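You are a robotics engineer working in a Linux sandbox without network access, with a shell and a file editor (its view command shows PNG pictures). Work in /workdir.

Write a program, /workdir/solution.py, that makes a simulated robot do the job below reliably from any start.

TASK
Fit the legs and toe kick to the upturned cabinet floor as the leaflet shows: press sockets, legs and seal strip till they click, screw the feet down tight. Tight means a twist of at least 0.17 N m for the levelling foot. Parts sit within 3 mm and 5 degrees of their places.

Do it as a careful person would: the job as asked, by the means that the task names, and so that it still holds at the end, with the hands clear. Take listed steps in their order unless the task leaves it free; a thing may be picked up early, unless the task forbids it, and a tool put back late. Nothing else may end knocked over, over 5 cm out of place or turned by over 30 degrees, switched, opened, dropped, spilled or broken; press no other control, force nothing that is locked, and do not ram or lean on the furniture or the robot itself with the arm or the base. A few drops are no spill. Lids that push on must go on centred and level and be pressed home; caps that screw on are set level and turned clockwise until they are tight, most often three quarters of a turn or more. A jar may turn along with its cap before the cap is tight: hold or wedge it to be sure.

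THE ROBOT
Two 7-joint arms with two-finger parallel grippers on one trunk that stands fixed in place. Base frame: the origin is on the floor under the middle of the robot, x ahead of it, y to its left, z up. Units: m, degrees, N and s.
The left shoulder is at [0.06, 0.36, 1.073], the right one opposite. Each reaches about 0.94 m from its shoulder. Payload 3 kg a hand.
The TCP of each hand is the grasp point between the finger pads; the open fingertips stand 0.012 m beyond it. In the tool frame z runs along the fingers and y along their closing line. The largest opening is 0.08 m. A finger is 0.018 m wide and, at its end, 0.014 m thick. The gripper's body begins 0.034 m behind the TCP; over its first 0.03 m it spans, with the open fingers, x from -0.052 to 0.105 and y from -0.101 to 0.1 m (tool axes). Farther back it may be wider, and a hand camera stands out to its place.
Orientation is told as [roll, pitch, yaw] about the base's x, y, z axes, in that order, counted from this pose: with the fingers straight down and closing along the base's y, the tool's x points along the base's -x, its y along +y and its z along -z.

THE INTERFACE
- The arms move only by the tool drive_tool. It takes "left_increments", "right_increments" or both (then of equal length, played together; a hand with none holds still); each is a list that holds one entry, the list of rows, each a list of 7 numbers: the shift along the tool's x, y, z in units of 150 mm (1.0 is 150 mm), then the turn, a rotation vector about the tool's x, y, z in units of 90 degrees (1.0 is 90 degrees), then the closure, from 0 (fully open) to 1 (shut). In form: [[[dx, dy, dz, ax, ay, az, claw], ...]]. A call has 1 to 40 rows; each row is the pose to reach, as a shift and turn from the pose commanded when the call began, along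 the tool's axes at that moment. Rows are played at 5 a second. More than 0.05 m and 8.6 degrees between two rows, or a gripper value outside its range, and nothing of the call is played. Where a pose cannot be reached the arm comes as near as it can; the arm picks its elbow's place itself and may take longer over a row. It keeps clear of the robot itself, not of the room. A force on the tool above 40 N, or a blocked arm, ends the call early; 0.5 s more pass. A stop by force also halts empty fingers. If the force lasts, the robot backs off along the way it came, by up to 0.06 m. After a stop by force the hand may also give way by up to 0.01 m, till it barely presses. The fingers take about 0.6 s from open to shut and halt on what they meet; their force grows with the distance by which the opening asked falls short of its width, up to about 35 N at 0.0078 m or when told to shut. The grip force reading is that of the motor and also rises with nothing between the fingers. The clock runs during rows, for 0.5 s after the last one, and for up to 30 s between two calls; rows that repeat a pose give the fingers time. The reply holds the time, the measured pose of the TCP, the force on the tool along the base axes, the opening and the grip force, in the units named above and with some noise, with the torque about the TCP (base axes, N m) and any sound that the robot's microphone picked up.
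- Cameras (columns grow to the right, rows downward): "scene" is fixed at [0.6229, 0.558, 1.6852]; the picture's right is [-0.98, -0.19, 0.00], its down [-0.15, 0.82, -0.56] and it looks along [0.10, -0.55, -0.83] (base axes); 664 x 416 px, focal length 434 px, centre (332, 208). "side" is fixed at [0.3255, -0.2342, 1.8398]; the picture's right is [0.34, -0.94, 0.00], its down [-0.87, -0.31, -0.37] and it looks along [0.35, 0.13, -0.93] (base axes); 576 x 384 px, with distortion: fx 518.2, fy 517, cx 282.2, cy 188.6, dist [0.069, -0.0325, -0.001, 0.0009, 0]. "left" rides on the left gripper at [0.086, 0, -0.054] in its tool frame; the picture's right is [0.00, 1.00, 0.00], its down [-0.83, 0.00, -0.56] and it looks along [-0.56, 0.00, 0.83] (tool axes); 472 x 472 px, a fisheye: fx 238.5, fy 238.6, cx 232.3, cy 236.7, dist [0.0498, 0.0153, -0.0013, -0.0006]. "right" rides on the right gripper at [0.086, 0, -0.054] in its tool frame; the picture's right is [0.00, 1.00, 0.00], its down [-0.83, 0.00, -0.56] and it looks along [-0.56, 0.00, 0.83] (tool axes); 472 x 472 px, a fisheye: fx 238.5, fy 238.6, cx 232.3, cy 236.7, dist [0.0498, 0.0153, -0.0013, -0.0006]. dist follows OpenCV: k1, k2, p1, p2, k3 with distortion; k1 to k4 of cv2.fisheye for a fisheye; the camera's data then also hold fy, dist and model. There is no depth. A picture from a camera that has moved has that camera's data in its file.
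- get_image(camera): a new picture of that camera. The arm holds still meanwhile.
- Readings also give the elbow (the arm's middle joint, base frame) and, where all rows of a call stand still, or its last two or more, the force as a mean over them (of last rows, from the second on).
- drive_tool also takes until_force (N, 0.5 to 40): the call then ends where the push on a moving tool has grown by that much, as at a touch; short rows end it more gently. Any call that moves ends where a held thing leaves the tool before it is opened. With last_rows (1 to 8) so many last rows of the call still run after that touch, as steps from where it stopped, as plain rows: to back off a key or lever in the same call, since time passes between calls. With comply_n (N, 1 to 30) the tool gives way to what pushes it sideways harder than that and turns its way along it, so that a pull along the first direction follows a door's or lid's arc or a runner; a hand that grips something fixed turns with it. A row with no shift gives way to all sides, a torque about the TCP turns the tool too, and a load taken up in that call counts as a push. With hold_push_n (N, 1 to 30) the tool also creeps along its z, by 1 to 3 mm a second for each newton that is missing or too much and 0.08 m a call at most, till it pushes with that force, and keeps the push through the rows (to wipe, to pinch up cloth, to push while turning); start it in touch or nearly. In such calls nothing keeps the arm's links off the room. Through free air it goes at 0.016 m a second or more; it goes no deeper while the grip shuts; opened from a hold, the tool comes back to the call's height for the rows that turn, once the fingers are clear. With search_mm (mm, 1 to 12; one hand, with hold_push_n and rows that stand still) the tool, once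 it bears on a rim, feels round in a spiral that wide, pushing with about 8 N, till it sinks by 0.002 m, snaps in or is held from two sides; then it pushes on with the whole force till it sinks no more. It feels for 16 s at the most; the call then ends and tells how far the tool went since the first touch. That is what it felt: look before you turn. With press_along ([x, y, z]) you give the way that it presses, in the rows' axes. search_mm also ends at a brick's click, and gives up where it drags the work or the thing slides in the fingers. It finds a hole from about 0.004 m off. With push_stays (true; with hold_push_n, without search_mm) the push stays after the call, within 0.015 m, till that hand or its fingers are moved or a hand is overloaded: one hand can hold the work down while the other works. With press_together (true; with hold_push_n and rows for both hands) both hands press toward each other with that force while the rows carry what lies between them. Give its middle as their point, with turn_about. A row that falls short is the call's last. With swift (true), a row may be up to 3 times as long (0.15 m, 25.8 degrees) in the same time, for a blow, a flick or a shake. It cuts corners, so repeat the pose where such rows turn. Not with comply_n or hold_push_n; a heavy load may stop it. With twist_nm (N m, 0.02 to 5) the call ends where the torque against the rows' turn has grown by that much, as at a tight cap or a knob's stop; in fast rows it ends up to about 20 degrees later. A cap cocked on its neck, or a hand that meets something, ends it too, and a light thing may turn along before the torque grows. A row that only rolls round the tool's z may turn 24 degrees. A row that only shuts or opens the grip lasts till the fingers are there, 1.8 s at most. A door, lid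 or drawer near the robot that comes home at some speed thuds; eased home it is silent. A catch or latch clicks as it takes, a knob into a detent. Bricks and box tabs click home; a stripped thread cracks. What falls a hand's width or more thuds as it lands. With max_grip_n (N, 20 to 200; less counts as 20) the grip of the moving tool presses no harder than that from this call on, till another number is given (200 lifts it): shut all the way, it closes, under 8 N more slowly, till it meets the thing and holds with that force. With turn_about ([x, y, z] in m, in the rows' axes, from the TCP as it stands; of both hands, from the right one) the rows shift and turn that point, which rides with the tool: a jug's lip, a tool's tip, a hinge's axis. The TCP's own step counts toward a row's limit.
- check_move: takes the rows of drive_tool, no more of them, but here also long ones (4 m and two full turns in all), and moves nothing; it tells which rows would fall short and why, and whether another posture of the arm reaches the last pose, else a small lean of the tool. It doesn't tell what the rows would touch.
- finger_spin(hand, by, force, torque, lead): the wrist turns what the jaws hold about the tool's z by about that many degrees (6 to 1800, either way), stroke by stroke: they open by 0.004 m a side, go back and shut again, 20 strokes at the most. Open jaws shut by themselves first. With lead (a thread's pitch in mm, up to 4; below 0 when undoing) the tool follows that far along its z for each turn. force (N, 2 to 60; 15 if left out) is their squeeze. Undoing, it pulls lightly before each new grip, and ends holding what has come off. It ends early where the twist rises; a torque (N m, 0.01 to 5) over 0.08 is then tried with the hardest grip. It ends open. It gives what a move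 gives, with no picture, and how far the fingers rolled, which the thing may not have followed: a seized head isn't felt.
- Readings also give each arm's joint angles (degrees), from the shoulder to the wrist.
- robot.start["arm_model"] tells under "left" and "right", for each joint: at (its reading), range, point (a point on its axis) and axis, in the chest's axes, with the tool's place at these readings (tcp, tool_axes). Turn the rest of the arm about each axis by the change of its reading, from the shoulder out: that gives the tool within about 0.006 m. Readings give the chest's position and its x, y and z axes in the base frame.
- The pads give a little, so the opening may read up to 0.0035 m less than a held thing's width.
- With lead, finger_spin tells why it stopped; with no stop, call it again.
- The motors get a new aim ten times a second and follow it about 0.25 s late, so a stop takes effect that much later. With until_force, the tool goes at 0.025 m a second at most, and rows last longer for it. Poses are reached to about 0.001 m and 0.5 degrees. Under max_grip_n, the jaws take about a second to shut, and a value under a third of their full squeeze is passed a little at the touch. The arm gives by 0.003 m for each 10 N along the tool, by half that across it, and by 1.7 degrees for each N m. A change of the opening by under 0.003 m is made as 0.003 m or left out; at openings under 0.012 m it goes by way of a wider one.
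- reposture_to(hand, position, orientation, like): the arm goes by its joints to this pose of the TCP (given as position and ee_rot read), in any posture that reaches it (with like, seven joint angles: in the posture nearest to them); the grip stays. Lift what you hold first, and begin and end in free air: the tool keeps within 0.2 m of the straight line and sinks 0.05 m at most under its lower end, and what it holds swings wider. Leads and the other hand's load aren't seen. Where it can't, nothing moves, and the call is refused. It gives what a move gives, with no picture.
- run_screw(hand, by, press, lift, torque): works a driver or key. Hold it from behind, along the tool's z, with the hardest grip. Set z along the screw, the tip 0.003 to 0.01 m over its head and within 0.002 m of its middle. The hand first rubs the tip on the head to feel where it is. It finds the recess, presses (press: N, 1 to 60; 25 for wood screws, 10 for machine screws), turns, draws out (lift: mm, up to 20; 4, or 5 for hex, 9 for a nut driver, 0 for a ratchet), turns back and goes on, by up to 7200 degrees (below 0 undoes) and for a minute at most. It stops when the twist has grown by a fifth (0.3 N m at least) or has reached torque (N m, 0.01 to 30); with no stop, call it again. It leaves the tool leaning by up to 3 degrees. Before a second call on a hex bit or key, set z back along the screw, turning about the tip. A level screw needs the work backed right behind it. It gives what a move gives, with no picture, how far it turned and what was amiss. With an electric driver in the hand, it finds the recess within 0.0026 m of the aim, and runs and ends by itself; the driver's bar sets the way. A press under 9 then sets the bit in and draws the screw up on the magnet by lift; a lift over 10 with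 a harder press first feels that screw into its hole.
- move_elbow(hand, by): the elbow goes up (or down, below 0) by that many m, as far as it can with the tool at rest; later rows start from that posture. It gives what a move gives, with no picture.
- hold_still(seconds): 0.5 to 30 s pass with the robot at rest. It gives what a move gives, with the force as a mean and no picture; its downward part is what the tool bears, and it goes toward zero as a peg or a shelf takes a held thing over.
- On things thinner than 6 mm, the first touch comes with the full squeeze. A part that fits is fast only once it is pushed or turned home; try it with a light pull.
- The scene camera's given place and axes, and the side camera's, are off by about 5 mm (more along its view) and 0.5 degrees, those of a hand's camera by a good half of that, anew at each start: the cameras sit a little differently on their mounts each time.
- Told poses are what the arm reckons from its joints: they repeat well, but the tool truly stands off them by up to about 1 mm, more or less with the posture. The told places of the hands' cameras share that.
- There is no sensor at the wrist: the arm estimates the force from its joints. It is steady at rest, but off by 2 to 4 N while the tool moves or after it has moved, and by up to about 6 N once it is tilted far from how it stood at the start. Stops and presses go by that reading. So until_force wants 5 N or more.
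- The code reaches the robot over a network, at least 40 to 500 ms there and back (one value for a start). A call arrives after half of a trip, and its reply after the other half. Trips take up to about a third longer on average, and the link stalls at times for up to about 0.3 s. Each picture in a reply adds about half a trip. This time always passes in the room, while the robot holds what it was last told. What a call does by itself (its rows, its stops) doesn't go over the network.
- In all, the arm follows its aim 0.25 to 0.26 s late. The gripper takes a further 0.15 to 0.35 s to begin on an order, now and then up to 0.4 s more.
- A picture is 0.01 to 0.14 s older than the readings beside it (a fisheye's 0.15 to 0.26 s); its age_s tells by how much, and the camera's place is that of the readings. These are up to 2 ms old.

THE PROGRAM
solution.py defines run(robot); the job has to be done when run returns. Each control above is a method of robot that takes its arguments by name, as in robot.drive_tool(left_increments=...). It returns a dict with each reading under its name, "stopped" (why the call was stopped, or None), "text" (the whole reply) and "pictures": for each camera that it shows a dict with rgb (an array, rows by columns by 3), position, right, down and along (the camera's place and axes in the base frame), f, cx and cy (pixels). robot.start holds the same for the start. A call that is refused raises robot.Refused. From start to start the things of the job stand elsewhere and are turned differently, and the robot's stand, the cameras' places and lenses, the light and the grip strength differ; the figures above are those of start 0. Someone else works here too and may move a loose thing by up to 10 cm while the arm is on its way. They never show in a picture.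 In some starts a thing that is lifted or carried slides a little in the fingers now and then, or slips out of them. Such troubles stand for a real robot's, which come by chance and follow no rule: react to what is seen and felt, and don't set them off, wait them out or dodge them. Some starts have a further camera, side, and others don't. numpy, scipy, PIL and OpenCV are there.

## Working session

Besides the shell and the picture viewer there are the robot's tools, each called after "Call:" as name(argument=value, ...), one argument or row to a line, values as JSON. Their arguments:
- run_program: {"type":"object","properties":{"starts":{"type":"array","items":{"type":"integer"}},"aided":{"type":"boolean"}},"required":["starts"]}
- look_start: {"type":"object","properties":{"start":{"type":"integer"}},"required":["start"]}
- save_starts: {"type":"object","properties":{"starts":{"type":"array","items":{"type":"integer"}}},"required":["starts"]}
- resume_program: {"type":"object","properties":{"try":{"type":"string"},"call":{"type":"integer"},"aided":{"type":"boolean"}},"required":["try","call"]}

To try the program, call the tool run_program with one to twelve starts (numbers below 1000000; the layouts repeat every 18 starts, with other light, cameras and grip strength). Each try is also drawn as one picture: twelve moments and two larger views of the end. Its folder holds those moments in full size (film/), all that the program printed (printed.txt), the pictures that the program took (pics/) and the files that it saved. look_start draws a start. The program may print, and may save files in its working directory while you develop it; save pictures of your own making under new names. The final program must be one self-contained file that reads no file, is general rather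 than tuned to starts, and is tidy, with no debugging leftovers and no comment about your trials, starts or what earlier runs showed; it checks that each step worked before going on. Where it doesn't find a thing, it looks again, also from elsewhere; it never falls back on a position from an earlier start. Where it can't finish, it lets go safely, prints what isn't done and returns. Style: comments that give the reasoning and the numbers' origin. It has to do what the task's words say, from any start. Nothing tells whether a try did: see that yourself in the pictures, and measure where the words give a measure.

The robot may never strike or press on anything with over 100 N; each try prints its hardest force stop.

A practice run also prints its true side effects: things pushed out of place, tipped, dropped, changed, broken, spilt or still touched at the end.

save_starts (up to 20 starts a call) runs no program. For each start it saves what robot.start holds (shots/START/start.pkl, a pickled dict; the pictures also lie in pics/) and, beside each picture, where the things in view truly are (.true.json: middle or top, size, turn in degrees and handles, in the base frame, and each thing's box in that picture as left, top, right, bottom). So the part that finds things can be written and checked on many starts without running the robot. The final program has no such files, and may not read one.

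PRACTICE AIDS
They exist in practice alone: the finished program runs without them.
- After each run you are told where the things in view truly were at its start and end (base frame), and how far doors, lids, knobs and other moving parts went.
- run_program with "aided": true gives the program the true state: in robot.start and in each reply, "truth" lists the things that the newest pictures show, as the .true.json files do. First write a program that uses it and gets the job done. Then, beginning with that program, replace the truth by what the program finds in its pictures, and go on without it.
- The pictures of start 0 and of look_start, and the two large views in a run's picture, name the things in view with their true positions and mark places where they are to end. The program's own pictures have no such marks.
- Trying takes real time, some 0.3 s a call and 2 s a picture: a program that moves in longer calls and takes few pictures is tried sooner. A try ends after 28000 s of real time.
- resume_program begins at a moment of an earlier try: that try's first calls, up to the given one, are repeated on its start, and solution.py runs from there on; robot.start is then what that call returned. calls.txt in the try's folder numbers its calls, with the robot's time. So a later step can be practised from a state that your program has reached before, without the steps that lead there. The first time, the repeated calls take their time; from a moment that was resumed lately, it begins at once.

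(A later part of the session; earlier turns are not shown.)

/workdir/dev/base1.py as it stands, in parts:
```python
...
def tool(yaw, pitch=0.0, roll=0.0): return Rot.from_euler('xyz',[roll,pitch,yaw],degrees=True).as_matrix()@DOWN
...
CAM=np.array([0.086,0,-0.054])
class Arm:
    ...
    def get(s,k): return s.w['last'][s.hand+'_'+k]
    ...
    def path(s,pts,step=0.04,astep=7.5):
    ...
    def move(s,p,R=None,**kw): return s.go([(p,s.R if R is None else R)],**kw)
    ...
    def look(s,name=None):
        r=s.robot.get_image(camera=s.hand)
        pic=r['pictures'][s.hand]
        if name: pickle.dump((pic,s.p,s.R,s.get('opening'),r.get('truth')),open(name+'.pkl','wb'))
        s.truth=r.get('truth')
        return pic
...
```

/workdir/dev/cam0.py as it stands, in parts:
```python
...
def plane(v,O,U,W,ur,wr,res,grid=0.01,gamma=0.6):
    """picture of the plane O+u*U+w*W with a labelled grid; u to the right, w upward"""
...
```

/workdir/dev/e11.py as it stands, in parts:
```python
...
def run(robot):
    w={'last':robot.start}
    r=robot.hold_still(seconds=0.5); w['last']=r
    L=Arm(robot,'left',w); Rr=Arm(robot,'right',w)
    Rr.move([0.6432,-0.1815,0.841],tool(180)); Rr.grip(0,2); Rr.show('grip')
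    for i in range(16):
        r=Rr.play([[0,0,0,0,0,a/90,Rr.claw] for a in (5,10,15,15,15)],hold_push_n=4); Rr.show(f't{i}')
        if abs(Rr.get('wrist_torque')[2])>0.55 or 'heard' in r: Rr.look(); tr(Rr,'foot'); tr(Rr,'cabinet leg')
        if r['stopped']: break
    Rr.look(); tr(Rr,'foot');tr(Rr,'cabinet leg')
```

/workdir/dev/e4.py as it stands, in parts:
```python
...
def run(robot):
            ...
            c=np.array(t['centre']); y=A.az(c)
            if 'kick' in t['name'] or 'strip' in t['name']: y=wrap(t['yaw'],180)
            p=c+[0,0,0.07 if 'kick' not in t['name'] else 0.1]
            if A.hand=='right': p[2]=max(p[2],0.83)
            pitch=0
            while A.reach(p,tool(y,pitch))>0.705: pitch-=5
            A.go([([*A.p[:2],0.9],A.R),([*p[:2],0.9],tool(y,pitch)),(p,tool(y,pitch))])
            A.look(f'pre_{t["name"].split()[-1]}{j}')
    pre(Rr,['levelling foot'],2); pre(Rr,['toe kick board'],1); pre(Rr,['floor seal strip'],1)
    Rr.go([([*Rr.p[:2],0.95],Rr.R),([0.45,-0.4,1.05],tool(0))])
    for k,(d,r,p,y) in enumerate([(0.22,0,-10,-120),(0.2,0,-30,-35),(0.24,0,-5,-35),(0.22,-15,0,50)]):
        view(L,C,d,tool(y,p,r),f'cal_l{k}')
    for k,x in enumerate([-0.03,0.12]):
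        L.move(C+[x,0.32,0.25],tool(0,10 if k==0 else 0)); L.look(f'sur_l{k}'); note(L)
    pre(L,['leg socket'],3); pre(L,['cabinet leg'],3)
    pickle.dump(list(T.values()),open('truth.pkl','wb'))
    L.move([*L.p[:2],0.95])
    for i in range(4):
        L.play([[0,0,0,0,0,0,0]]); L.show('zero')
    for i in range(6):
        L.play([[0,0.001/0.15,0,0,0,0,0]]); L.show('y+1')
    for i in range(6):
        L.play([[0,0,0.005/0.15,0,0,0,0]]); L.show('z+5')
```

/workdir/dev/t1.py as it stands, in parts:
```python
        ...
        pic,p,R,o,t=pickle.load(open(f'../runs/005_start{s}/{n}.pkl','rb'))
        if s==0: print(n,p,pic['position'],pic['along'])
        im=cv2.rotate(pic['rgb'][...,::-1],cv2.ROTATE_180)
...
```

```bash
mkdir -p /workdir/dev/src; cd /workdir/dev/src; cat > 10_geometry.py <<'EOF'
import itertools

import cv2
import numpy as np
from scipy.optimize import least_squares
from scipy.spatial.transform import Rotation

# ---------------------------------------------------------------------------------------------
# Geometry. A pose is a 4 x 4 matrix; lengths are in metres and angles in degrees.
# ---------------------------------------------------------------------------------------------
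MM = 0.001
X, Y, Z = np.eye(3)


def shift(offset):
    pose = np.eye(4)
    pose[:3, 3] = offset
    return pose


def spin(axis, degrees, about=(0, 0, 0)):
    pose = np.eye(4)
    pose[:3, :3] = Rotation.from_rotvec(np.radians(degrees) * np.asarray(axis)).as_matrix()
    pose[:3, 3] = about - pose[:3, :3] @ about
    return pose


def inverse(pose):
    return np.linalg.inv(pose)


def apply(pose, points):
    return np.asarray(points) @ pose[:3, :3].T + pose[:3, 3]


def place(pose):
    return pose[:3, 3].copy()


def put(pose, point):
    """The same orientation at another place."""
    return shift(point - place(pose)) @ pose


def norm(vectors):
    return np.linalg.norm(vectors, axis=-1)


def unit(vectors):
    return vectors / (norm(vectors)[..., None] + 1e-12)


def wrap(degrees, period=360):
    return (degrees + period / 2) % period - period / 2


def bearing(vector):
    return np.degrees(np.arctan2(vector[1], vector[0]))


def angle(a, b):
    return np.degrees(np.arctan2(norm(np.cross(a, b)), np.dot(a, b)))


def rotation_vector(pose):
    return Rotation.from_matrix(pose[:3, :3]).as_rotvec(degrees=True)


def swing(a, b, about=(0, 0, 0)):
    """The shortest turn that takes direction a to direction b."""
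    return spin(unit(np.cross(a, b)), angle(a, b), about)


def nudge(step, about=(0, 0, 0)):
    """Six numbers, a shift and a rotation vector, as a pose."""
    return shift(step[:3]) @ spin(step[3:], 1, about)


class Prism:
    """A convex polygon (counter-clockwise, mm) drawn out along z. Every shape is made of these."""

    def __init__(self, polygon, z0, z1, pose=np.eye(4)):
        polygon = np.asarray(polygon, float) * MM
        self.low, self.high = (apply(pose, np.c_[polygon, np.full(len(polygon), z * MM)])
                               for z in (z0, z1))
        axis = pose[:3, 2]
        sides = unit(np.cross(np.roll(self.low, -1, 0) - self.low, axis))
        self.normals = np.r_[sides, [-axis, axis]]
        self.offsets = (self.normals * np.r_[self.low, self.low[:1], self.high[:1]]).sum(1)
        self.corners = np.r_[self.low, self.high]
        self.centre = self.corners.mean(0)

    def gap(self, points):
        """Distance from the outside, a little too small off the edges; below 0 inside."""
        return (points @ self.normals.T - self.offsets).max(-1)

    def entry(self, eye, points, grow):
        """Where each ray from the eye enters (1 = at its point); infinite for a miss."""
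        slope = (points - eye) @ self.normals.T + 1e-12
        reach = (self.offsets + grow - self.normals @ eye) / slope
        enter = np.where(slope < 0, reach, 0).max(-1)
        leave = np.where(slope > 0, reach, np.inf).min(-1)
        return np.where(enter < leave, enter, np.inf)

    def rim(self, eye, spacing):
        """Points on the edges between faces seen and unseen, and the way out at each."""
        seen = self.normals @ eye > self.offsets
        count = len(self.low)
        side, ahead = np.arange(count), np.roll(np.arange(count), -1)
        faces = np.r_[np.c_[side, np.full(count, count)], np.c_[side, np.full(count, count + 1)],
                      np.c_[side, ahead]]
        keep = seen[faces[:, 0]] != seen[faces[:, 1]]
        start = np.r_[self.low, self.high, self.low[ahead]][keep]
        run = np.r_[self.low[ahead], self.high[ahead], self.high[ahead]][keep] - start
        ends = np.cumsum(norm(run))
        marks = np.arange(spacing / 2, ends[-1], spacing)
        edge = np.searchsorted(ends, marks)
        points = start[edge] + run[edge] * (1 - (ends[edge] - marks) / norm(run)[edge])[:, None]
        out = unit(np.cross(points - eye, run[edge]))
        return points, out * np.sign(((points - self.centre) * out).sum(1))[:, None]

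    def skin(self, spacing):
        """Points all over the surface."""
        loop = np.r_[self.low, self.low[:1]]
        marks = np.r_[0, np.cumsum(norm(np.diff(loop, axis=0)))]
        at = np.arange(0, marks[-1], spacing)
        at = np.r_[at, marks[:-1]] if len(self.low) <= 6 else at
        ring = np.array([np.interp(at, marks, column) for column in loop.T]).T
        rise, middle = self.high[0] - self.low[0], self.low.mean(0)
        rings = [ring + t * rise for t in np.linspace(0, 1, int(norm(rise) / spacing) + 2)]
        inward = int(-self.gap(middle + rise / 2 + 0 * rise) / spacing)
        inward = int((self.offsets - self.normals @ middle)[:-2].min() / spacing) + 1
        for t in np.arange(inward) / inward:
            rings += [middle + t * (ring - middle) + end for end in (0, rise)]
        return np.unique(np.concatenate(rings).round(4), axis=0)


def box(x, y, z, pose=np.eye(4)):
    """Each of x, y and z is a range in mm, or the half width of a centred one."""
    (x0, x1), (y0, y1), z = (r if np.ndim(r) else (-r, r) for r in (x, y, z))
    return Prism([(x0, y0), (x1, y0), (x1, y1), (x0, y1)], *z, pose)


def round_bar(radius, z, x=0, y=0, sides=40):
    turn = np.arange(sides) * 2 * np.pi / sides
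    return Prism(np.c_[x + radius * np.cos(turn), y + radius * np.sin(turn)], *z)


class Thing:
    """Prisms at a pose. `kind` is the Kind of a part, or None for anything else."""

    def __init__(self, prisms, pose, kind=None):
        self.prisms, self.pose, self.kind = prisms, pose, kind
        self.corners = np.concatenate([prism.corners for prism in prisms])
        self.local_centre = (self.corners.min(0) + self.corners.max(0)) / 2
        self.radius = norm(self.corners - self.local_centre).max()

    @property
    def centre(self):
        return apply(self.pose, self.local_centre)

    def at(self, pose):
        return Thing(self.prisms, pose, self.kind)

    def heights(self):
        z = apply(self.pose, self.corners)[:, 2]
        return z.min(), z.max()

    def gap(self, points, within):
        """The least distance to any of the points, or `within` if that is less."""
        near = apply(inverse(self.pose), points[norm(points - self.centre) < self.radius + within])
        return min(prism.gap(near).min(initial=within) for prism in self.prisms)

    def entry(self, eye, points, grow=0.0):
        back = inverse(self.pose)
        eye, points = apply(back, eye), apply(back, points)
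        return np.min([prism.entry(eye, points, grow) for prism in self.prisms], axis=0)

    def outline(self, eye, spacing):
        """Points on the silhouette as seen from the eye, and the way out at each."""
        eye = apply(inverse(self.pose), eye)
        rims = []
        for prism in self.prisms:
            points, out = prism.rim(eye, spacing)
            free = np.ones(len(points), bool)
            for other in self.prisms:
                if other is not prism:
                    free &= np.isinf(other.entry(eye, points + 0.7 * MM * out, 0))
            rims.append((points[free], out[free]))
        points, out = (np.concatenate(column) for column in zip(*rims))
        return apply(self.pose, points), out @ self.pose[:3, :3].T

    def skin(self, spacing):
        return apply(self.pose, np.concatenate([prism.skin(spacing) for prism in self.prisms]))
EOF
sed -i '/inward = int(-self.gap/d' 10_geometry.py
cat > 20_parts.py <<'EOF'


# ---------------------------------------------------------------------------------------------
# The parts, the cabinet floor and the hand. All sizes (mm) are measured from close pictures.
# A part's frame has its origin at the middle of its underside, as it stands when fitted.
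# ---------------------------------------------------------------------------------------------
class Kind:
    def __init__(self, name, prisms, period, rests, shade):
        self.name, self.prisms = name, prisms
        self.period = period    # it looks the same after this turn about z; 0: after any turn
        self.rests = rests      # ways to lie on a flat top, as turns; the usual one comes first
        self.shade = shade      # least and most brightness, as a share of the bench's

    def at(self, pose):
        return Thing(self.prisms, pose, self)

    def resting(self, rest, x, y, yaw, ground):
        thing = self.at(spin(Z, yaw) @ self.rests[rest])
        return thing.at(shift([x, y, ground] - thing.centre * [1, 1, 0]
                              - thing.heights()[0] * Z) @ thing.pose)


UPRIGHT, ON_SIDE, UPSIDE_DOWN = np.eye(4), spin(Y, 90), spin(Y, 180)
PEGS = list(itertools.product((-16, 16), repeat=2))
CLIP_X, CLIP_Y = 95, 38         # the clips' middles, along the toe kick and off it

SOCKET = Kind('socket', [box(26, 26, (10, 16)), round_bar(20.5, (16, 40))]
              + [round_bar(4, (0, 10), x, y, sides=12) for x, y in PEGS], 90, [UPRIGHT], (0, 0.7))
LEG = Kind('leg', [round_bar(16, (0, 62)), round_bar(10.5, (62, 74))], 0, [ON_SIDE], (0.5, 3))
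FOOT = Kind('foot', [round_bar(14.5, (0, 18)), round_bar(25.3, (18, 32))], 0, [UPRIGHT], (0, 0.9))
BOARD = Kind('toe kick', [box(134, 8, (0, 80))], 360, [UPRIGHT], (0.3, 5))
STRIP = Kind('seal strip', [box(134, 10.3, (0, 13)), box(134, 1.5, (13, 21))], 180, [UPRIGHT],
             (0.4, 4))

# The panel's frame: origin at the middle of its top, x away from its front edge.
PANEL = [box(125, 134, (-18, 0))]
STATIONS = np.array([(86, 95, 0), (86, -95, 0), (-44, 95, 0), (-44, -95, 0)]) * MM
HOLES = np.array([station + np.array([x, y, 0]) * MM for station in STATIONS for x, y in PEGS])

# The leaflet's stand is a wedge; its origin is at the middle of its front edge.
LEAFLET = [Prism([(0, 0), (193, 0), (193, 265)], -210, 210, spin(X, 90))]


def hand_prisms(opening):
    """The hand in the tool frame: fingers, body, plug box, camera with its stay, and wrist."""
    half = opening / MM / 2
    along_x = spin(Y, 90) @ spin(Z, 90)     # draws a (y, z) polygon out along x
    finger = [(half, -34), (half + 27, -34), (half + 27, -20), (half + 14, -5), (half, -5)]
    prisms = []
    for side in (np.eye(4), spin(Z, 180)):
        prisms += [box(9, (half, half + 14), (-5, 13), side), Prism(finger, -11, 11, side @ along_x)]
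    body = [(-33, -100), (33, -100), (21, -34), (-21, -34)]
    return prisms + [Prism(body, -105, 105, spin(X, 90)), box((-52, -25), 17, (-80, -45)),
                     round_bar(48, (-260, -100), sides=16), box(95, 28, (-150, -115)),
                     box((30, 80), 10, (-100, -70)), box((74, 108), 16, (-85, -48))]
EOF
cat > 30_vision.py <<'EOF'


# ---------------------------------------------------------------------------------------------
# Seeing. Parts are found by colour and then measured by fitting their outlines to the edges.
# ---------------------------------------------------------------------------------------------
def sample(image, pixels):
    pixels = pixels.astype(np.float32)
    flat = pixels.reshape(-1, pixels.shape[-2] if pixels.ndim > 2 else 1, 2)
    values = cv2.remap(image, flat, None, cv2.INTER_LINEAR)
    return values.reshape(pixels.shape[:-1] + image.shape[2:])


def ramp(values, zero, one):
    return np.clip((values - zero) / (one - zero), 0, 1)


class View:
    """One picture of a hand's fisheye camera. `mount` corrects the camera's told pose."""

    def __init__(self, picture, mount, tool, opening):
        axes = np.array([picture['right'], picture['down'], picture['along']]).T
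        self.told = shift(picture['position'])
        self.told[:3, :3] = Rotation.from_matrix(axes).as_matrix()
        self.remount(mount)
        self.focal = np.array([picture['f'], picture['fy']])
        self.middle = np.array([picture['cx'], picture['cy']])
        self.lens = np.r_[picture['dist'][::-1], 1]
        self.rgb = np.asarray(picture['rgb'], np.float32)
        # The body and the fingers hide things; the camera's own housing does not.
        self.hand = Thing(hand_prisms(opening)[:5], tool)
        red, green, blue = cv2.split(cv2.GaussianBlur(self.rgb, (0, 0), 0.8))
        self.bright = (red + green + blue) / 3
        # The bench is brown and every part is not. The unequal offsets make black count as cold.
        # The hand's white body, in the picture's last rows, gives the camera's colour cast.
        body = np.s_[-45:-15, 170:300]
        warm = np.log((red + 2) / (blue + 8))
        self.warm = warm - np.median(warm[body])
        tint = np.log((green + 6) ** 2 / (red + 6) / (blue + 6)) / 2
        self.green = ramp(tint - np.median(tint[body]), 0.04, 0.10) * ramp(self.warm, 0.35, 0.2)
        tone = np.log(cv2.GaussianBlur(self.rgb, (0, 0), 0.6) + 12)
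        self.tone = np.dstack([tone, 1.5 * (tone[..., 0] - tone[..., 2])])

    def remount(self, mount):
        self.pose = self.told @ nudge(mount)
        self.eye = place(self.pose)

    def pixels(self, points):
        ray = (points - self.eye) @ self.pose[:3, :3]
        off = np.hypot(ray[..., 0], ray[..., 1]) + 1e-12
        theta = np.arctan2(off, ray[..., 2])
        scale = theta * np.polyval(self.lens, np.minimum(theta, 1.5) ** 2) / off
        return ray[..., :2] * scale[..., None] * self.focal + self.middle

    def shows(self, points, others=()):
        """Which points lie inside the picture's circle and are hidden by nothing."""
        pixels = self.pixels(points)
        size = np.array(self.bright.shape[::-1])
        seen = ((pixels > 4) & (pixels < size - 5)).all(-1)
        seen &= norm((pixels - self.middle) / self.focal) < 1.06
        seen &= self.hand.entry(self.eye, points, 2.5 * MM) > 1
        for other in others:
            seen &= other.entry(self.eye, points, 1.5 * MM) > 1
        return seen

    def onto(self, points, height):
        """Where the rays through the points meet a level plane."""
        rays = points - self.eye
        return self.eye + rays * ((height - self.eye[2]) / np.minimum(rays[..., 2:], -1e-3))


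def grid(low, high, height, pitch):
    x, y = np.meshgrid(np.arange(low[0], high[0], pitch), np.arange(low[1], high[1], pitch),
                       indexing='ij')
    return np.dstack([x, y, np.full_like(x, height)])


def find_holes(view, middle, half):
    """The middles of round dark spots of a peg hole's size (9.4 mm) on a level plane."""
    pitch = 0.5 * MM
    points = grid(middle - half, middle + half, middle[2], pitch)
    flat = sample(view.rgb, view.pixels(points)).mean(2)
    surround = cv2.morphologyEx(cv2.GaussianBlur(flat, (0, 0), 1.5), cv2.MORPH_CLOSE,
                                cv2.getStructuringElement(cv2.MORPH_ELLIPSE, (33, 33)))
    dark = 1 - flat / (surround + 1)
    _, labels, stats, _ = cv2.connectedComponentsWithStats((dark > 0.4).astype(np.uint8))
    holes = []
    for label, (left, top, width, height, area) in enumerate(stats):
        if 13 <= min(width, height) and max(width, height) <= 24 and area > 0.62 * width * height:
            near = np.s_[max(top - 3, 0):top + height + 3, max(left - 3, 0):left + width + 3]
            weight = ramp(dark[near], 0.2, 0.6)
            weight *= cv2.dilate((labels[near] == label).astype(np.uint8), np.ones((5, 5)))
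            holes.append(np.tensordot(weight, points[near], 2) / weight.sum())
    holes = np.reshape(holes, (-1, 3))
    return holes[view.shows(holes)]


def pair_holes(holes, panel, within):
    """The holes that belong to the panel's pattern, and their numbers in it."""
    apart = norm(holes[:, None, :2] - apply(panel, HOLES)[:, :2])
    known = apart.min(1) < within
    return holes[known], apart.argmin(1)[known]


def match_panel(holes):
    """The pose of the panel, front toward the robot, that explains most holes, and how many."""
    best = None, 0
    for hole, mine, yaw in itertools.product(holes, HOLES, range(-30, 31, 2)):
        panel = shift(hole) @ spin(Z, yaw) @ shift(-mine)
        count = len(set(pair_holes(holes, panel, 6 * MM)[1]))
        if count > best[1]:
            best = panel, count
    return best


def calibrate(views, panel):
    """The camera's mount and the panel's pose that together explain the holes in all views."""
    sightings = []
    for view in views:
        holes, numbers = pair_holes(find_holes(view, place(panel), 0.17), panel, 13 * MM)
        sightings.append((view, view.pixels(holes), HOLES[numbers]))

    def moved(x):
        return shift(x[6:9]) @ panel @ spin(Z, x[9])

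    def misfit(x):
        errors = []
        for view, pixels, holes in sightings:
            view.remount(x[:6])
            errors.append(view.pixels(apply(moved(x), holes)) - pixels)
        return np.concatenate(errors).ravel()

    if sum(len(pixels) >= 8 for _, pixels, _ in sightings) < 3:
        return None
    best = least_squares(misfit, np.zeros(10), x_scale=[MM] * 3 + [0.2] * 3 + [MM] * 3 + [0.2],
                         loss='soft_l1', f_scale=0.3)
    return (best.x[:6], moved(best.x)) if np.median(abs(misfit(best.x))) < 0.3 else None


def edge_offsets(view, things, others, window):
    """For points on the things' outlines: how far off (pixels) the picture has its edge."""
    rims = []
    for thing in things:
        spacing = max(norm(thing.centre - view.eye) / view.focal[0] * 3, thing.radius / 40)
        points, out = thing.outline(view.eye, spacing)
        seen = view.shows(points, [other for other in (*things, *others) if other is not thing])
        rims.append((points[seen], out[seen], len(points)))
    points, out = (np.concatenate([rim[i] for rim in rims]) for i in (0, 1))
    pixels = view.pixels(points)
    lens = np.stack([view.pixels(points + 1e-5 * axis) - pixels for axis in (X, Y, Z)], -1) / 1e-5
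    along = np.einsum('nij,nj->ni', lens, np.cross(out, unit(points - view.eye)))
    normal = unit(along[:, ::-1] * [1, -1])
    rate = np.einsum('ni,nij->nj', normal, lens)        # pixels along the normal per metre moved
    reach = np.maximum(window * norm(rate), 1.5)[:, None]
    steps = np.arange(-14, 14.1, 0.5)
    profile = sample(view.tone, pixels[:, None] + steps[:, None] * normal[:, None])
    slope = norm(profile[:, 2:] - profile[:, :-2])
    steps = steps[1:-1]
    peak = (slope[:, 1:-1] >= slope[:, :-2]) & (slope[:, 1:-1] > slope[:, 2:])
    merit = np.minimum(slope[:, 1:-1], 0.8) * peak * np.maximum(1 - (steps[1:-1] / reach / 1.3) ** 2, 0)
    best = merit.argmax(1) + 1
    before, top, after = (slope[np.arange(len(best)), best + i] for i in (-1, 0, 1))
    offset = steps[best] + 0.25 * (before - after) / np.minimum(before - 2 * top + after, -1e-6)
    weight = ramp(top, 0.06, 0.2) * (merit.max(1, initial=0) > 0)
    return points, rate, offset, weight, sum(rim[2] for rim in rims)


class Fit:
    """Moves a rigid group of things till their outlines lie on the edges in the views.

    `doubt` says how far (three shifts, three turns, in the pose `axes`) they may be off.
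    """

    def __init__(self, views, things, doubt, axes, others=(), windows=(5, 4, 3, 2, 1.2, 0.8)):
        doubt, step = np.asarray(doubt, float), np.zeros(6)
        for window in windows:
            self.motion = axes @ nudge(step) @ inverse(axes)
            now = [thing.at(self.motion @ thing.pose) for thing in things]
            found = [edge_offsets(view, now, others, window * MM) for view in views]
            points, rate, offset, weight = (np.concatenate(c) for c in list(zip(*found))[:4])
            lever = np.cross(points - place(axes), rate)
            slopes = np.c_[rate @ axes[:3, :3], np.radians(lever @ axes[:3, :3])] * doubt
            so_far = np.divide(step, doubt, out=np.zeros(6), where=doubt > 0)
            change = np.zeros(6)
            scale = np.maximum(window * MM * norm(rate), 1.0)
            for tighten in (1, 0.6, 0.4, 0.3):
                # Neighbouring points err together, so each counts as good to a pixel only.
                trust = weight / (1 + ((offset - slopes @ change) / (scale * tighten)) ** 2) ** 2
                normal = slopes.T @ (slopes * trust[:, None]) + np.eye(6)
                change = np.linalg.solve(normal, slopes.T @ (trust * offset) - so_far)
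            step = step + change * doubt
        self.step = step
        self.motion = axes @ nudge(step) @ inverse(axes)
        self.spread = np.sqrt(np.diag(np.linalg.inv(normal))) * doubt
        self.seen = len(points) / sum(count for *_, count in found)
        self.support = (weight * (abs(offset - slopes @ change) < 1.0)).sum() / max(len(points), 1)
        self.residual = offset - slopes @ change, weight, points


def fit_resting(views, thing, others, doubt=10 * MM):
    """Measures a thing that rests on something level: it can only slide and turn."""
    upright_round = thing.kind and thing.kind.period == 0 and abs(thing.pose[2, 2]) > 0.9
    fit = Fit(views, [thing], [doubt, doubt, 0, 0, 0, 0 if upright_round else 15],
              shift(thing.centre), others)
    return thing.at(fit.motion @ thing.pose), fit
EOF
cd ..; cat > lib.py <<'EOF'
import glob,pickle,os,sys
def load(upto='99'):
    src=''.join(open(f).read() for f in sorted(glob.glob('/workdir/dev/src/*.py')) if os.path.basename(f)[:2]<=upto)
    g={}; open('/tmp/all.py','w').write(src); exec(compile(src,'/tmp/all.py','exec'),g); return g
globals().update({k:v for k,v in load(os.environ.get('UPTO','99')).items() if not k.startswith('__')})
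np.set_printoptions(precision=2,suppress=True,linewidth=170)
def oldview(f,mount=np.zeros(6)):
    pic,p,R,o,t=pickle.load(open(f,'rb')); T=shift(p); T[:3,:3]=R
    return View(pic,mount,T,o)
NAMES={'leg socket':SOCKET,'cabinet leg':LEG,'levelling foot':FOOT,'toe kick board':BOARD,'floor seal strip':STRIP}
def from_truth(t):
    k=NAMES.get(t['name'])
    if k is None: return None
    x,y,z=t['centre']
    if k is BOARD:
        x,y=np.array([x,y,0])[:2]-0.025*spin(Z,t['yaw'])[:2,1]
    return k.resting(0,x,y,t['yaw'],0.72)
def draw(view,things,scale=2,others=(),crop=None,gamma=0.6,colour=(0,0,255)):
    im=cv2.resize((255*(view.rgb[...,::-1]/255.)**gamma).astype(np.uint8),None,fx=scale,fy=scale,interpolation=cv2.INTER_CUBIC)
    P=[]
    for t in things:
        p,o=t.outline(view.eye,max(norm(t.centre-view.eye)/240*2.5,0.0005)); p=p[view.shows(p,[x for x in (*things,*others) if x is not t])]
        for u in view.pixels(p): cv2.circle(im,tuple(np.round(((u+0.5)*scale-0.5)*16).astype(int)),12,colour,-1,cv2.LINE_AA,4); P.append(u)
    if crop and P:
        c=((np.min(P,0)+np.max(P,0))/2*scale).astype(int)
        im=cv2.getRectSubPix(im,(crop,crop),tuple(c.astype(float)))
    return cv2.rotate(im,cv2.ROTATE_180)
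def montage(ims,cols,out='/workdir/v/a.png'):
    ims=list(ims)
    while len(ims)%cols: ims.append(ims[0]*0)
    cv2.imwrite(out,np.vstack([np.hstack(ims[i:i+cols]) for i in range(0,len(ims),cols)]))
def label(im,text):
    im=np.ascontiguousarray(im); cv2.putText(im,text,(4,16),0,0.5,(0,255,255),1,cv2.LINE_AA); return im
EOF
cat > t4.py <<'EOF'
from lib import *
import time
cal={}
for s in (0,5,8,15,16,30):
    d=f'../runs/005_start{s}/'
    t0=time.time()
    v=oldview(d+'find.pkl'); H=find_holes(v,np.array([0.7,-0.08,0.738]),0.3); panel,n=match_panel(H)
    print(s,len(H),n,place(panel)*1000,bearing(panel[:,0]),time.time()-t0)
    for h in 'rl':
        V=[oldview(d+f'cal_{h}{i}.pkl') for i in range(4)]
        m,P=calibrate(V,panel); cal[s,h]=(m,P)
        print('  ',h,m[:3]*1000,m[3:],place(P)*1000,round(bearing(P[:,0]),2),time.time()-t0)
pickle.dump(cal,open('cal005.pkl','wb'))
EOF
python3 t4.py
```

```text
0 17 16 [689.77 -85.74 738.  ] 0.0 0.7408037185668945
   r [-2.74 -0.36 -0.94] [ 0.18  0.61 -0.62] [687.67 -86.79 738.  ] 0.91 1.1426525115966797
   l [-0.06  4.14 -5.17] [ 0.13  0.12 -0.07] [687.94 -85.5  738.02] 0.18 1.5516879558563232
5 20 16 [ 736.51 -137.05  738.  ] 0.0 0.729543924331665
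   r [-0.33 -3.19  3.52] [-0.5   0.54 -0.31] [ 737.54 -133.5   738.63] 0.33 1.1364641189575195
   l [ 2.8  -2.86  1.28] [-0.39  0.25 -0.21] [ 736.51 -135.18  736.83] -0.01 1.5271143913269043
8 21 16 [690.96 -84.25 738.  ] 0.0 0.7612028121948242
   r [-0.45 -3.03 -5.88] [ 0.13 -0.16 -0.14] [686.37 -86.46 735.93] -0.2 1.2132785320281982
   l [ 0.56 -1.71 -0.36] [ 0.23 -0.07  0.5 ] [687.26 -86.01 738.49] -0.35 1.7317705154418945
15 20 16 [684.09 -83.01 738.  ] 0.0 0.704747200012207
   r [0.27 1.56 1.19] [-0.15 -0.35  0.29] [687.07 -84.32 736.67] -0.54 1.0977473258972168
   l [ 0.35  1.28 -8.46] [ 0.04 -0.14  0.22] [686.63 -85.06 739.44] -0.45 1.511211633682251
16 19 16 [684.66 -87.66 738.  ] 0.0 0.7814075946807861
   r [1.06 2.24 2.61] [-0.15  0.53 -0.75] [688.07 -85.59 737.58] 1.06 1.2128314971923828
   l [1.65 3.95 2.44] [-0.16  0.36 -0.47] [687.84 -84.49 738.02] 0.37 1.6154155731201172
30 19 16 [688.99 -90.26 738.  ] 0.0 0.632979154586792
   r [ 2.23 -4.74  2.68] [-0.3   0.33  0.13] [687.25 -85.37 736.93] 0.08 1.1484951972961426
   l [-3.97 -0.71 -4.35] [-0.6   0.82 -0.62] [686.71 -85.25 736.34] 0.99 1.591684341430664
```

```bash
cd /workdir/dev; cat > t5.py <<'EOF'
from lib import *
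import time
cal=pickle.load(open('cal005.pkl','rb')); rng=np.random.default_rng(0)
ims=[]; stats={}
for s in (0,5,8,15,16,30):
    d=f'../runs/005_start{s}/'
    tr=pickle.load(open(d+'truth.pkl','rb'))
    tr=list(tr.values()) if isinstance(tr,dict) else tr
    things=[x for x in map(from_truth,tr) if x]
    for f in sorted(glob.glob(d+'pre_*')+glob.glob(d+'sur_*')):
        n=os.path.basename(f)[:-4]; h='l' if ('leg' in n or 'socket' in n or '_l' in n) else 'r'
        v=oldview(f,cal[s,h][0]); pan=cal[s,h][1]
        off=place(pan)-([0.738,-0.135,0.738] if s==5 else [0.688,-0.085,0.738])
        T=[t.at(shift(off)@t.pose) for t in things]
        for t in T:
            if n.startswith('pre') and (norm((t.centre-place(v.hand.pose))[:2])>0.06): continue
            if v.shows(t.centre[None]).sum()==0 or norm((t.centre-v.eye)[:2])>0.3: continue
            t0=t.at(shift([*rng.uniform(-2.5*MM,2.5*MM,2),0])@spin(Z,rng.uniform(-1,1)*(1 if t.radius>0.1 else 5),t.centre)@t.pose)
            g,fit=fit_resting([v],t0,[o for o in T if o is not t])
            e=(g.centre-t.centre)[:2]*1000; ey=rotation_vector(g.pose@inverse(t.pose))[2] if t.kind is not FOOT else 0
            stats.setdefault((t.kind.name,n[:3]),[]).append([*e,ey,fit.support,fit.seen])
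            if n.startswith('pre') and s in (0,15,16): ims.append(label(draw(v,[g],2,crop=320 if t.radius<0.1 else 944,others=[o for o in T if o is not t]) if t.radius<0.1 else cv2.resize(draw(v,[g],2),(320,320)),f'{s} {n} {fit.support:.2f}'))
for k,a in sorted(stats.items()):
    a=np.array(a); print(k,len(a),'mean',a.mean(0),'sd',a.std(0),'max',abs(a[:,:3]).max(0),'minsup',a[:,3].min().round(2))
montage(ims[:30],6)
EOF
time python3 t5.py
```

```text
('foot', 'pre') 12 mean [-0.14  0.33  0.    0.82  1.  ] sd [0.52 0.57 0.   0.09 0.  ] max [1.13 1.37 0.  ] minsup 0.63
('foot', 'sur') 40 mean [0.38 0.15 0.   0.89 1.  ] sd [1.32 1.31 0.   0.07 0.01] max [3.05 4.44 0.  ] minsup 0.69
('leg', 'pre') 18 mean [0.91 0.39 0.16 0.68 1.  ] sd [0.46 0.51 0.54 0.11 0.  ] max [1.45 1.46 1.28] minsup 0.51
('leg', 'sur') 38 mean [1.27 0.82 0.08 0.84 1.  ] sd [1.   1.63 0.56 0.1  0.02] max [4.   5.92 1.4 ] minsup 0.6
('seal strip', 'pre') 6 mean [0.84 0.19 0.32 0.58 0.99] sd [0.77 0.59 0.64 0.07 0.02] max [2.24 0.93 1.28] minsup 0.52
('seal strip', 'sur') 12 mean [1.83 0.26 0.32 0.87 0.89] sd [1.54 1.57 0.66 0.08 0.12] max [4.67 3.58 1.41] minsup 0.75
('socket', 'pre') 18 mean [ 2.26 -0.37  0.23  0.62  1.  ] sd [0.66 0.61 0.6  0.09 0.  ] max [3.37 1.43 1.14] minsup 0.45
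('socket', 'sur') 39 mean [1.79 0.09 0.72 0.68 0.98] sd [1.18 1.2  2.16 0.15 0.09] max [4.   2.71 5.8 ] minsup 0.38
('toe kick', 'pre') 6 mean [1.45 0.84 0.41 0.89 0.94] sd [0.52 0.54 0.61 0.05 0.02] max [1.93 1.26 1.31] minsup 0.79
('toe kick', 'sur') 12 mean [1.51 0.69 0.36 0.82 0.83] sd [1.15 1.23 0.7  0.16 0.18] max [4.21 2.58 1.44] minsup 0.62
real	0m6.446s
user	0m5.846s
sys	0m0.282s
```

View /workdir/v/a.png

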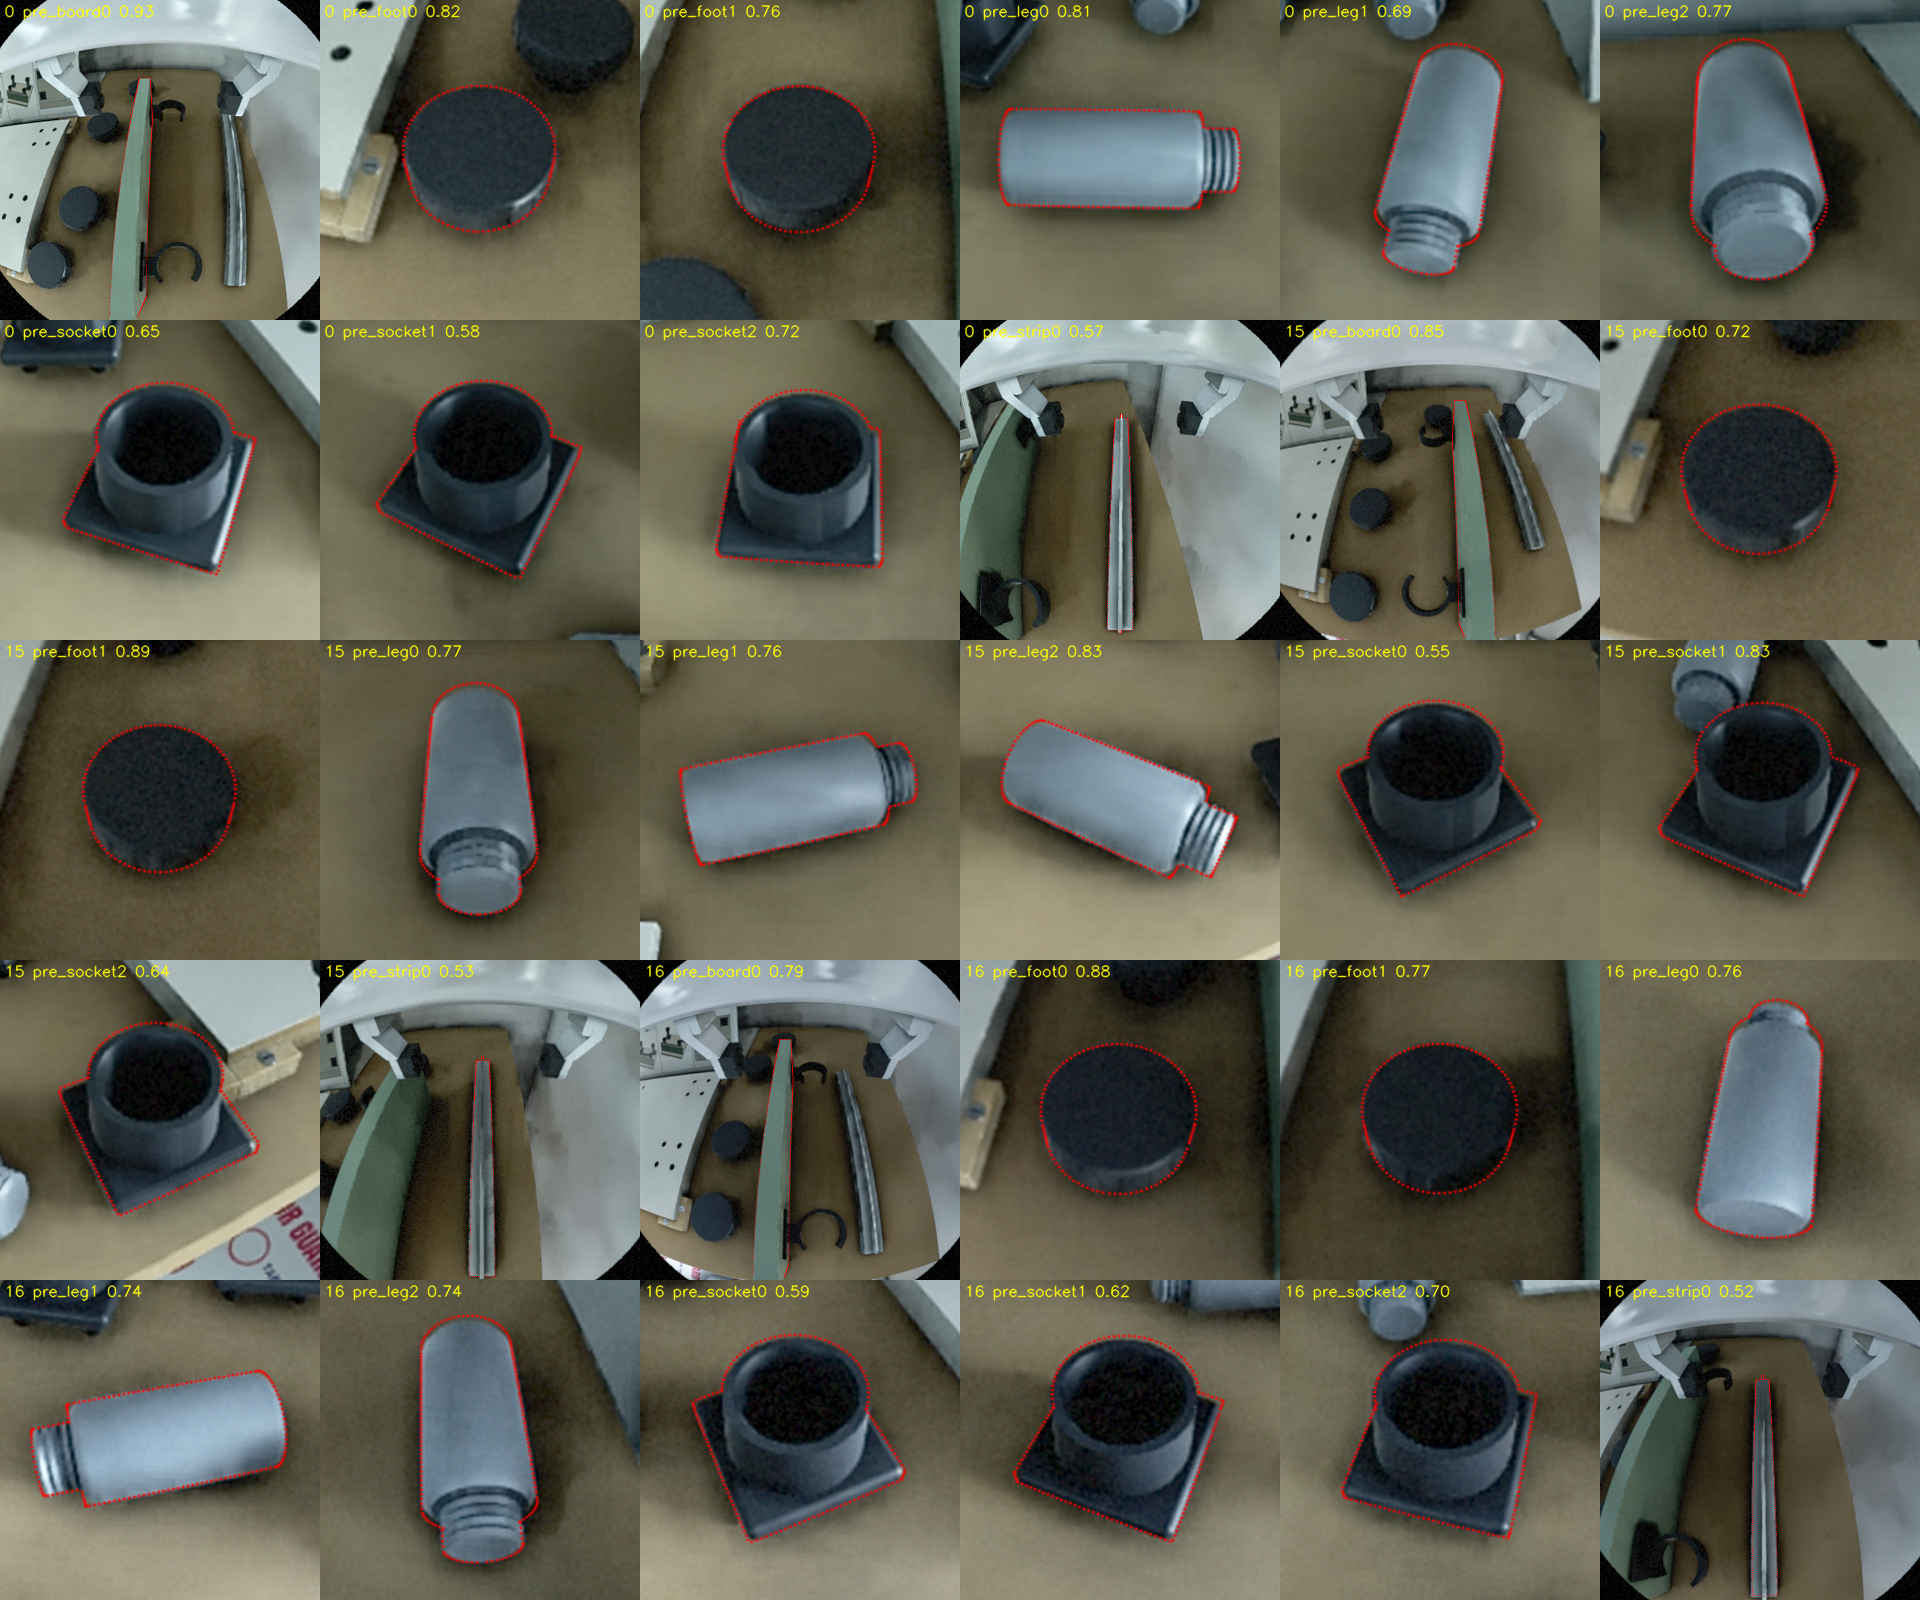

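```bash
cd /workdir/dev; cat > e13.py <<'EOF'
def run(robot):
    w={'last':robot.start}
    L=Arm(robot,'left',w); Rr=Arm(robot,'right',w)
    def aim(A,c,yaw,pitch,roll,dist):
        R=tool(yaw,pitch,roll); look=R@np.array([-0.56,0,0.83])
        return np.array(c)-dist*look-R@CAM,R
    C=np.array([0.709,-0.085,0.738])
    for A,O,park in ((Rr,L,[0.5,0.35,1.05]),(L,Rr,[0.5,-0.4,1.05])):
        O.move(park,tool(0))
        s=A.side
        for i,(d,yaw,pitch,dist) in enumerate([((-0.03,-0.07*s),0,10,0.26),((-0.03,0.07*s),0,10,0.26),((-0.05,0.02*s),-70*s,10,0.22),((-0.03,0.03*s),50*s,10,0.22),((0.03,0.03*s),-10*s,0,0.2),((-0.03,0.03*s),-150*s,15,0.24)]):
            p,R=aim(A,C+[*d,0],yaw,pitch,0,dist); A.move(p,R); A.look(f'cal_{A.hand[0]}{i}'); print(A.reach(p,R))
        for name,c in ((('socket',[0.708,0.124,0.74]),('leg',[0.606,0.234,0.736])) if A is L else (('foot',[0.652,-0.294,0.736]),)):
            for i,(yaw,pitch,dist) in enumerate([(0,0,0.145),(0,-15,0.16),(-60,-10,0.16),(-100,10,0.14),(-170,15,0.14),(40,-5,0.15),(90,10,0.14),(0,25,0.14)]):
                p,R=aim(A,c,yaw*s,pitch,0,dist); p[2]=max(p[2],0.79 if A is L else 0.825); A.move(p,R); A.look(f'{name}{i}')
        A.move(A.p+[0,0,0.15])
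EOF
cat base1.py e13.py > ../solution.py
```

```text
(no output)
```

Call:
run_program(
  starts=[0],
  aided=true,
)

```text
start 0: the program ran to its end; ended at 133 s after 79 calls; force stops 0; side effects: none; picture: runs/017_start0/film.png
truly, at the start (base frame, m): toe kick board middle [0.692, -0.389, 0.76], turned 180.0 degrees; leg socket middle [0.612, 0.118, 0.74], turned 137.0 degrees; leg socket middle [0.781, 0.343, 0.74], turned -28.0 degrees; leg socket middle [0.708, 0.124, 0.74], turned 65.0 degrees; leg socket middle [0.925, 0.328, 0.74], turned -129.0 degrees; cabinet leg middle [0.706, 0.285, 0.736], turned -97.0 degrees; cabinet leg middle [0.811, 0.249, 0.736], turned 162.0 degrees; cabinet leg middle [0.917, 0.25, 0.736], turned 176.0 degrees; cabinet leg middle [0.606, 0.234, 0.736], turned 99.0 degrees; levelling foot middle [0.583, -0.266, 0.736], turned -176.0 degrees; levelling foot middle [0.652, -0.294, 0.736], turned -93.0 degrees; levelling foot middle [0.784, -0.295, 0.736], turned 34.0 degrees; levelling foot middle [0.891, -0.347, 0.736], turned -23.0 degrees; floor seal strip middle [0.7, -0.488, 0.73], turned 171.0 degrees; cabinet floor panel middle [0.688, -0.085, 0.729], turned -90.0 degrees
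truly, at the end (base frame, m): toe kick board middle [0.692, -0.389, 0.76], turned 180.0 degrees; leg socket middle [0.612, 0.118, 0.74], turned 137.0 degrees; leg socket middle [0.781, 0.343, 0.74], turned -28.0 degrees; leg socket middle [0.708, 0.124, 0.74], turned 65.0 degrees; leg socket middle [0.925, 0.328, 0.74], turned -129.0 degrees; cabinet leg middle [0.706, 0.285, 0.736], turned -97.0 degrees; cabinet leg middle [0.811, 0.249, 0.736], turned 162.0 degrees; cabinet leg middle [0.917, 0.25, 0.736], turned 176.0 degrees; cabinet leg middle [0.606, 0.234, 0.736], turned 99.0 degrees; levelling foot middle [0.583, -0.266, 0.736], turned -176.0 degrees; levelling foot middle [0.652, -0.294, 0.736], turned -93.0 degrees; levelling foot middle [0.784, -0.295, 0.736], turned 34.0 degrees; levelling foot middle [0.891, -0.347, 0.736], turned -23.0 degrees; floor seal strip middle [0.7, -0.488, 0.73], turned 171.0 degrees; door plank middle [0.655, 0.428, 0.732], turned 0.0 degrees; door plank middle [0.655, 0.503, 0.732], turned 0.0 degrees
0.6284927026212241
0.5728079782184117
0.5787734274255792
0.5850709985136245
0.6084561445848751
0.552100008601513
0.7238816539614605
0.643361452630016
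0.665445991639864
0.6599110680802306
0.6838238327819034
0.6392762300607441
```

```bash
cd /workdir/dev; cat > t6.py <<'EOF'
from lib import *
d='../runs/017_start0/'
panel=shift([0.688,-0.085,0.738]); cal={}
for h in 'rl':
    V=[oldview(d+f'cal_{h}{i}.pkl') for i in range(6)]
    m,P=calibrate(V,panel); cal[h]=(m,P)
    print('  ',h,m[:3]*1000,m[3:],place(P)*1000,round(bearing(P[:,0]),2),[len(find_holes(v,place(P),0.17)) for v in V])
pickle.dump(cal,open('cal017.pkl','wb'))
ims=[]
for name,h,t in (('socket','l',SOCKET.resting(0,0.708,0.124,65,cal['l'][1][2,3]-0.018)),('leg','l',LEG.resting(0,0.606,0.234,99,cal['l'][1][2,3]-0.018)),('foot','r',FOOT.resting(0,0.652,-0.294,0,cal['r'][1][2,3]-0.018))):
    V=[oldview(d+f'{name}{i}.pkl',cal[h][0]) for i in range(8)]
    g,fit=fit_resting(V,t,[])
    print(name,g.centre*1000,fit.support)
    for v in V: 
        a,f=fit_resting([v],g,[]); print('    ',(a.centre-g.centre)*1000,round(f.support,2))
    ims+=[draw(v,[g],3,crop=440) for v in V[:8:2]]
montage(ims,4)
EOF
python3 t6.py
```

```text
   r [-1.09  0.53 -1.95] [ 0.21 -0.    0.15] [687.85 -86.67 739.09] -0.1 [13, 13, 17, 16, 14, 14]
   l [ 0.61  5.19 -7.16] [ 0.17 -0.1   0.12] [687.87 -85.71 740.05] -0.01 [13, 14, 16, 16, 14, 16]
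socket [708.36 123.33 742.05] 0.47755128
     [1.05 0.77 0.  ] 0.71
     [-0.27 -0.47  0.  ] 0.76
     [ 1.27 -1.21  0.  ] 0.67
     [ 0.09 -1.32  0.  ] 0.78
     [-0.58  0.1   0.  ] 0.67
     [0.94 1.15 0.  ] 0.75
     [0.54 1.8  0.  ] 0.62
     [-0.78  0.19  0.  ] 0.52
leg [606.79 233.84 738.05] 0.5580951
     [ 0.57 -0.08  0.  ] 0.71
     [-0.52 -0.24  0.  ] 0.76
     [-0.39 -0.07  0.  ] 0.67
     [-0.34 -0.52  0.  ] 0.71
     [-0.95  0.12  0.  ] 0.6
     [0.28 0.18 0.  ] 0.74
     [-0.07  0.8   0.  ] 0.71
     [ 0.94 -0.01  0.  ] 0.63
foot [ 652.48 -295.88  737.09] 0.7470555
     [-0.13 -0.17  0.  ] 0.89
     [-1.57  0.29  0.  ] 0.77
     [-0.79 -1.23  0.  ] 0.82
     [-0.16 -0.3   0.  ] 0.76
     [0.04 0.37 0.  ] 0.88
     [0.21 0.49 0.  ] 0.88
     [0.39 0.61 0.  ] 0.91
     [ 0.53 -0.47  0.  ] 0.9
```

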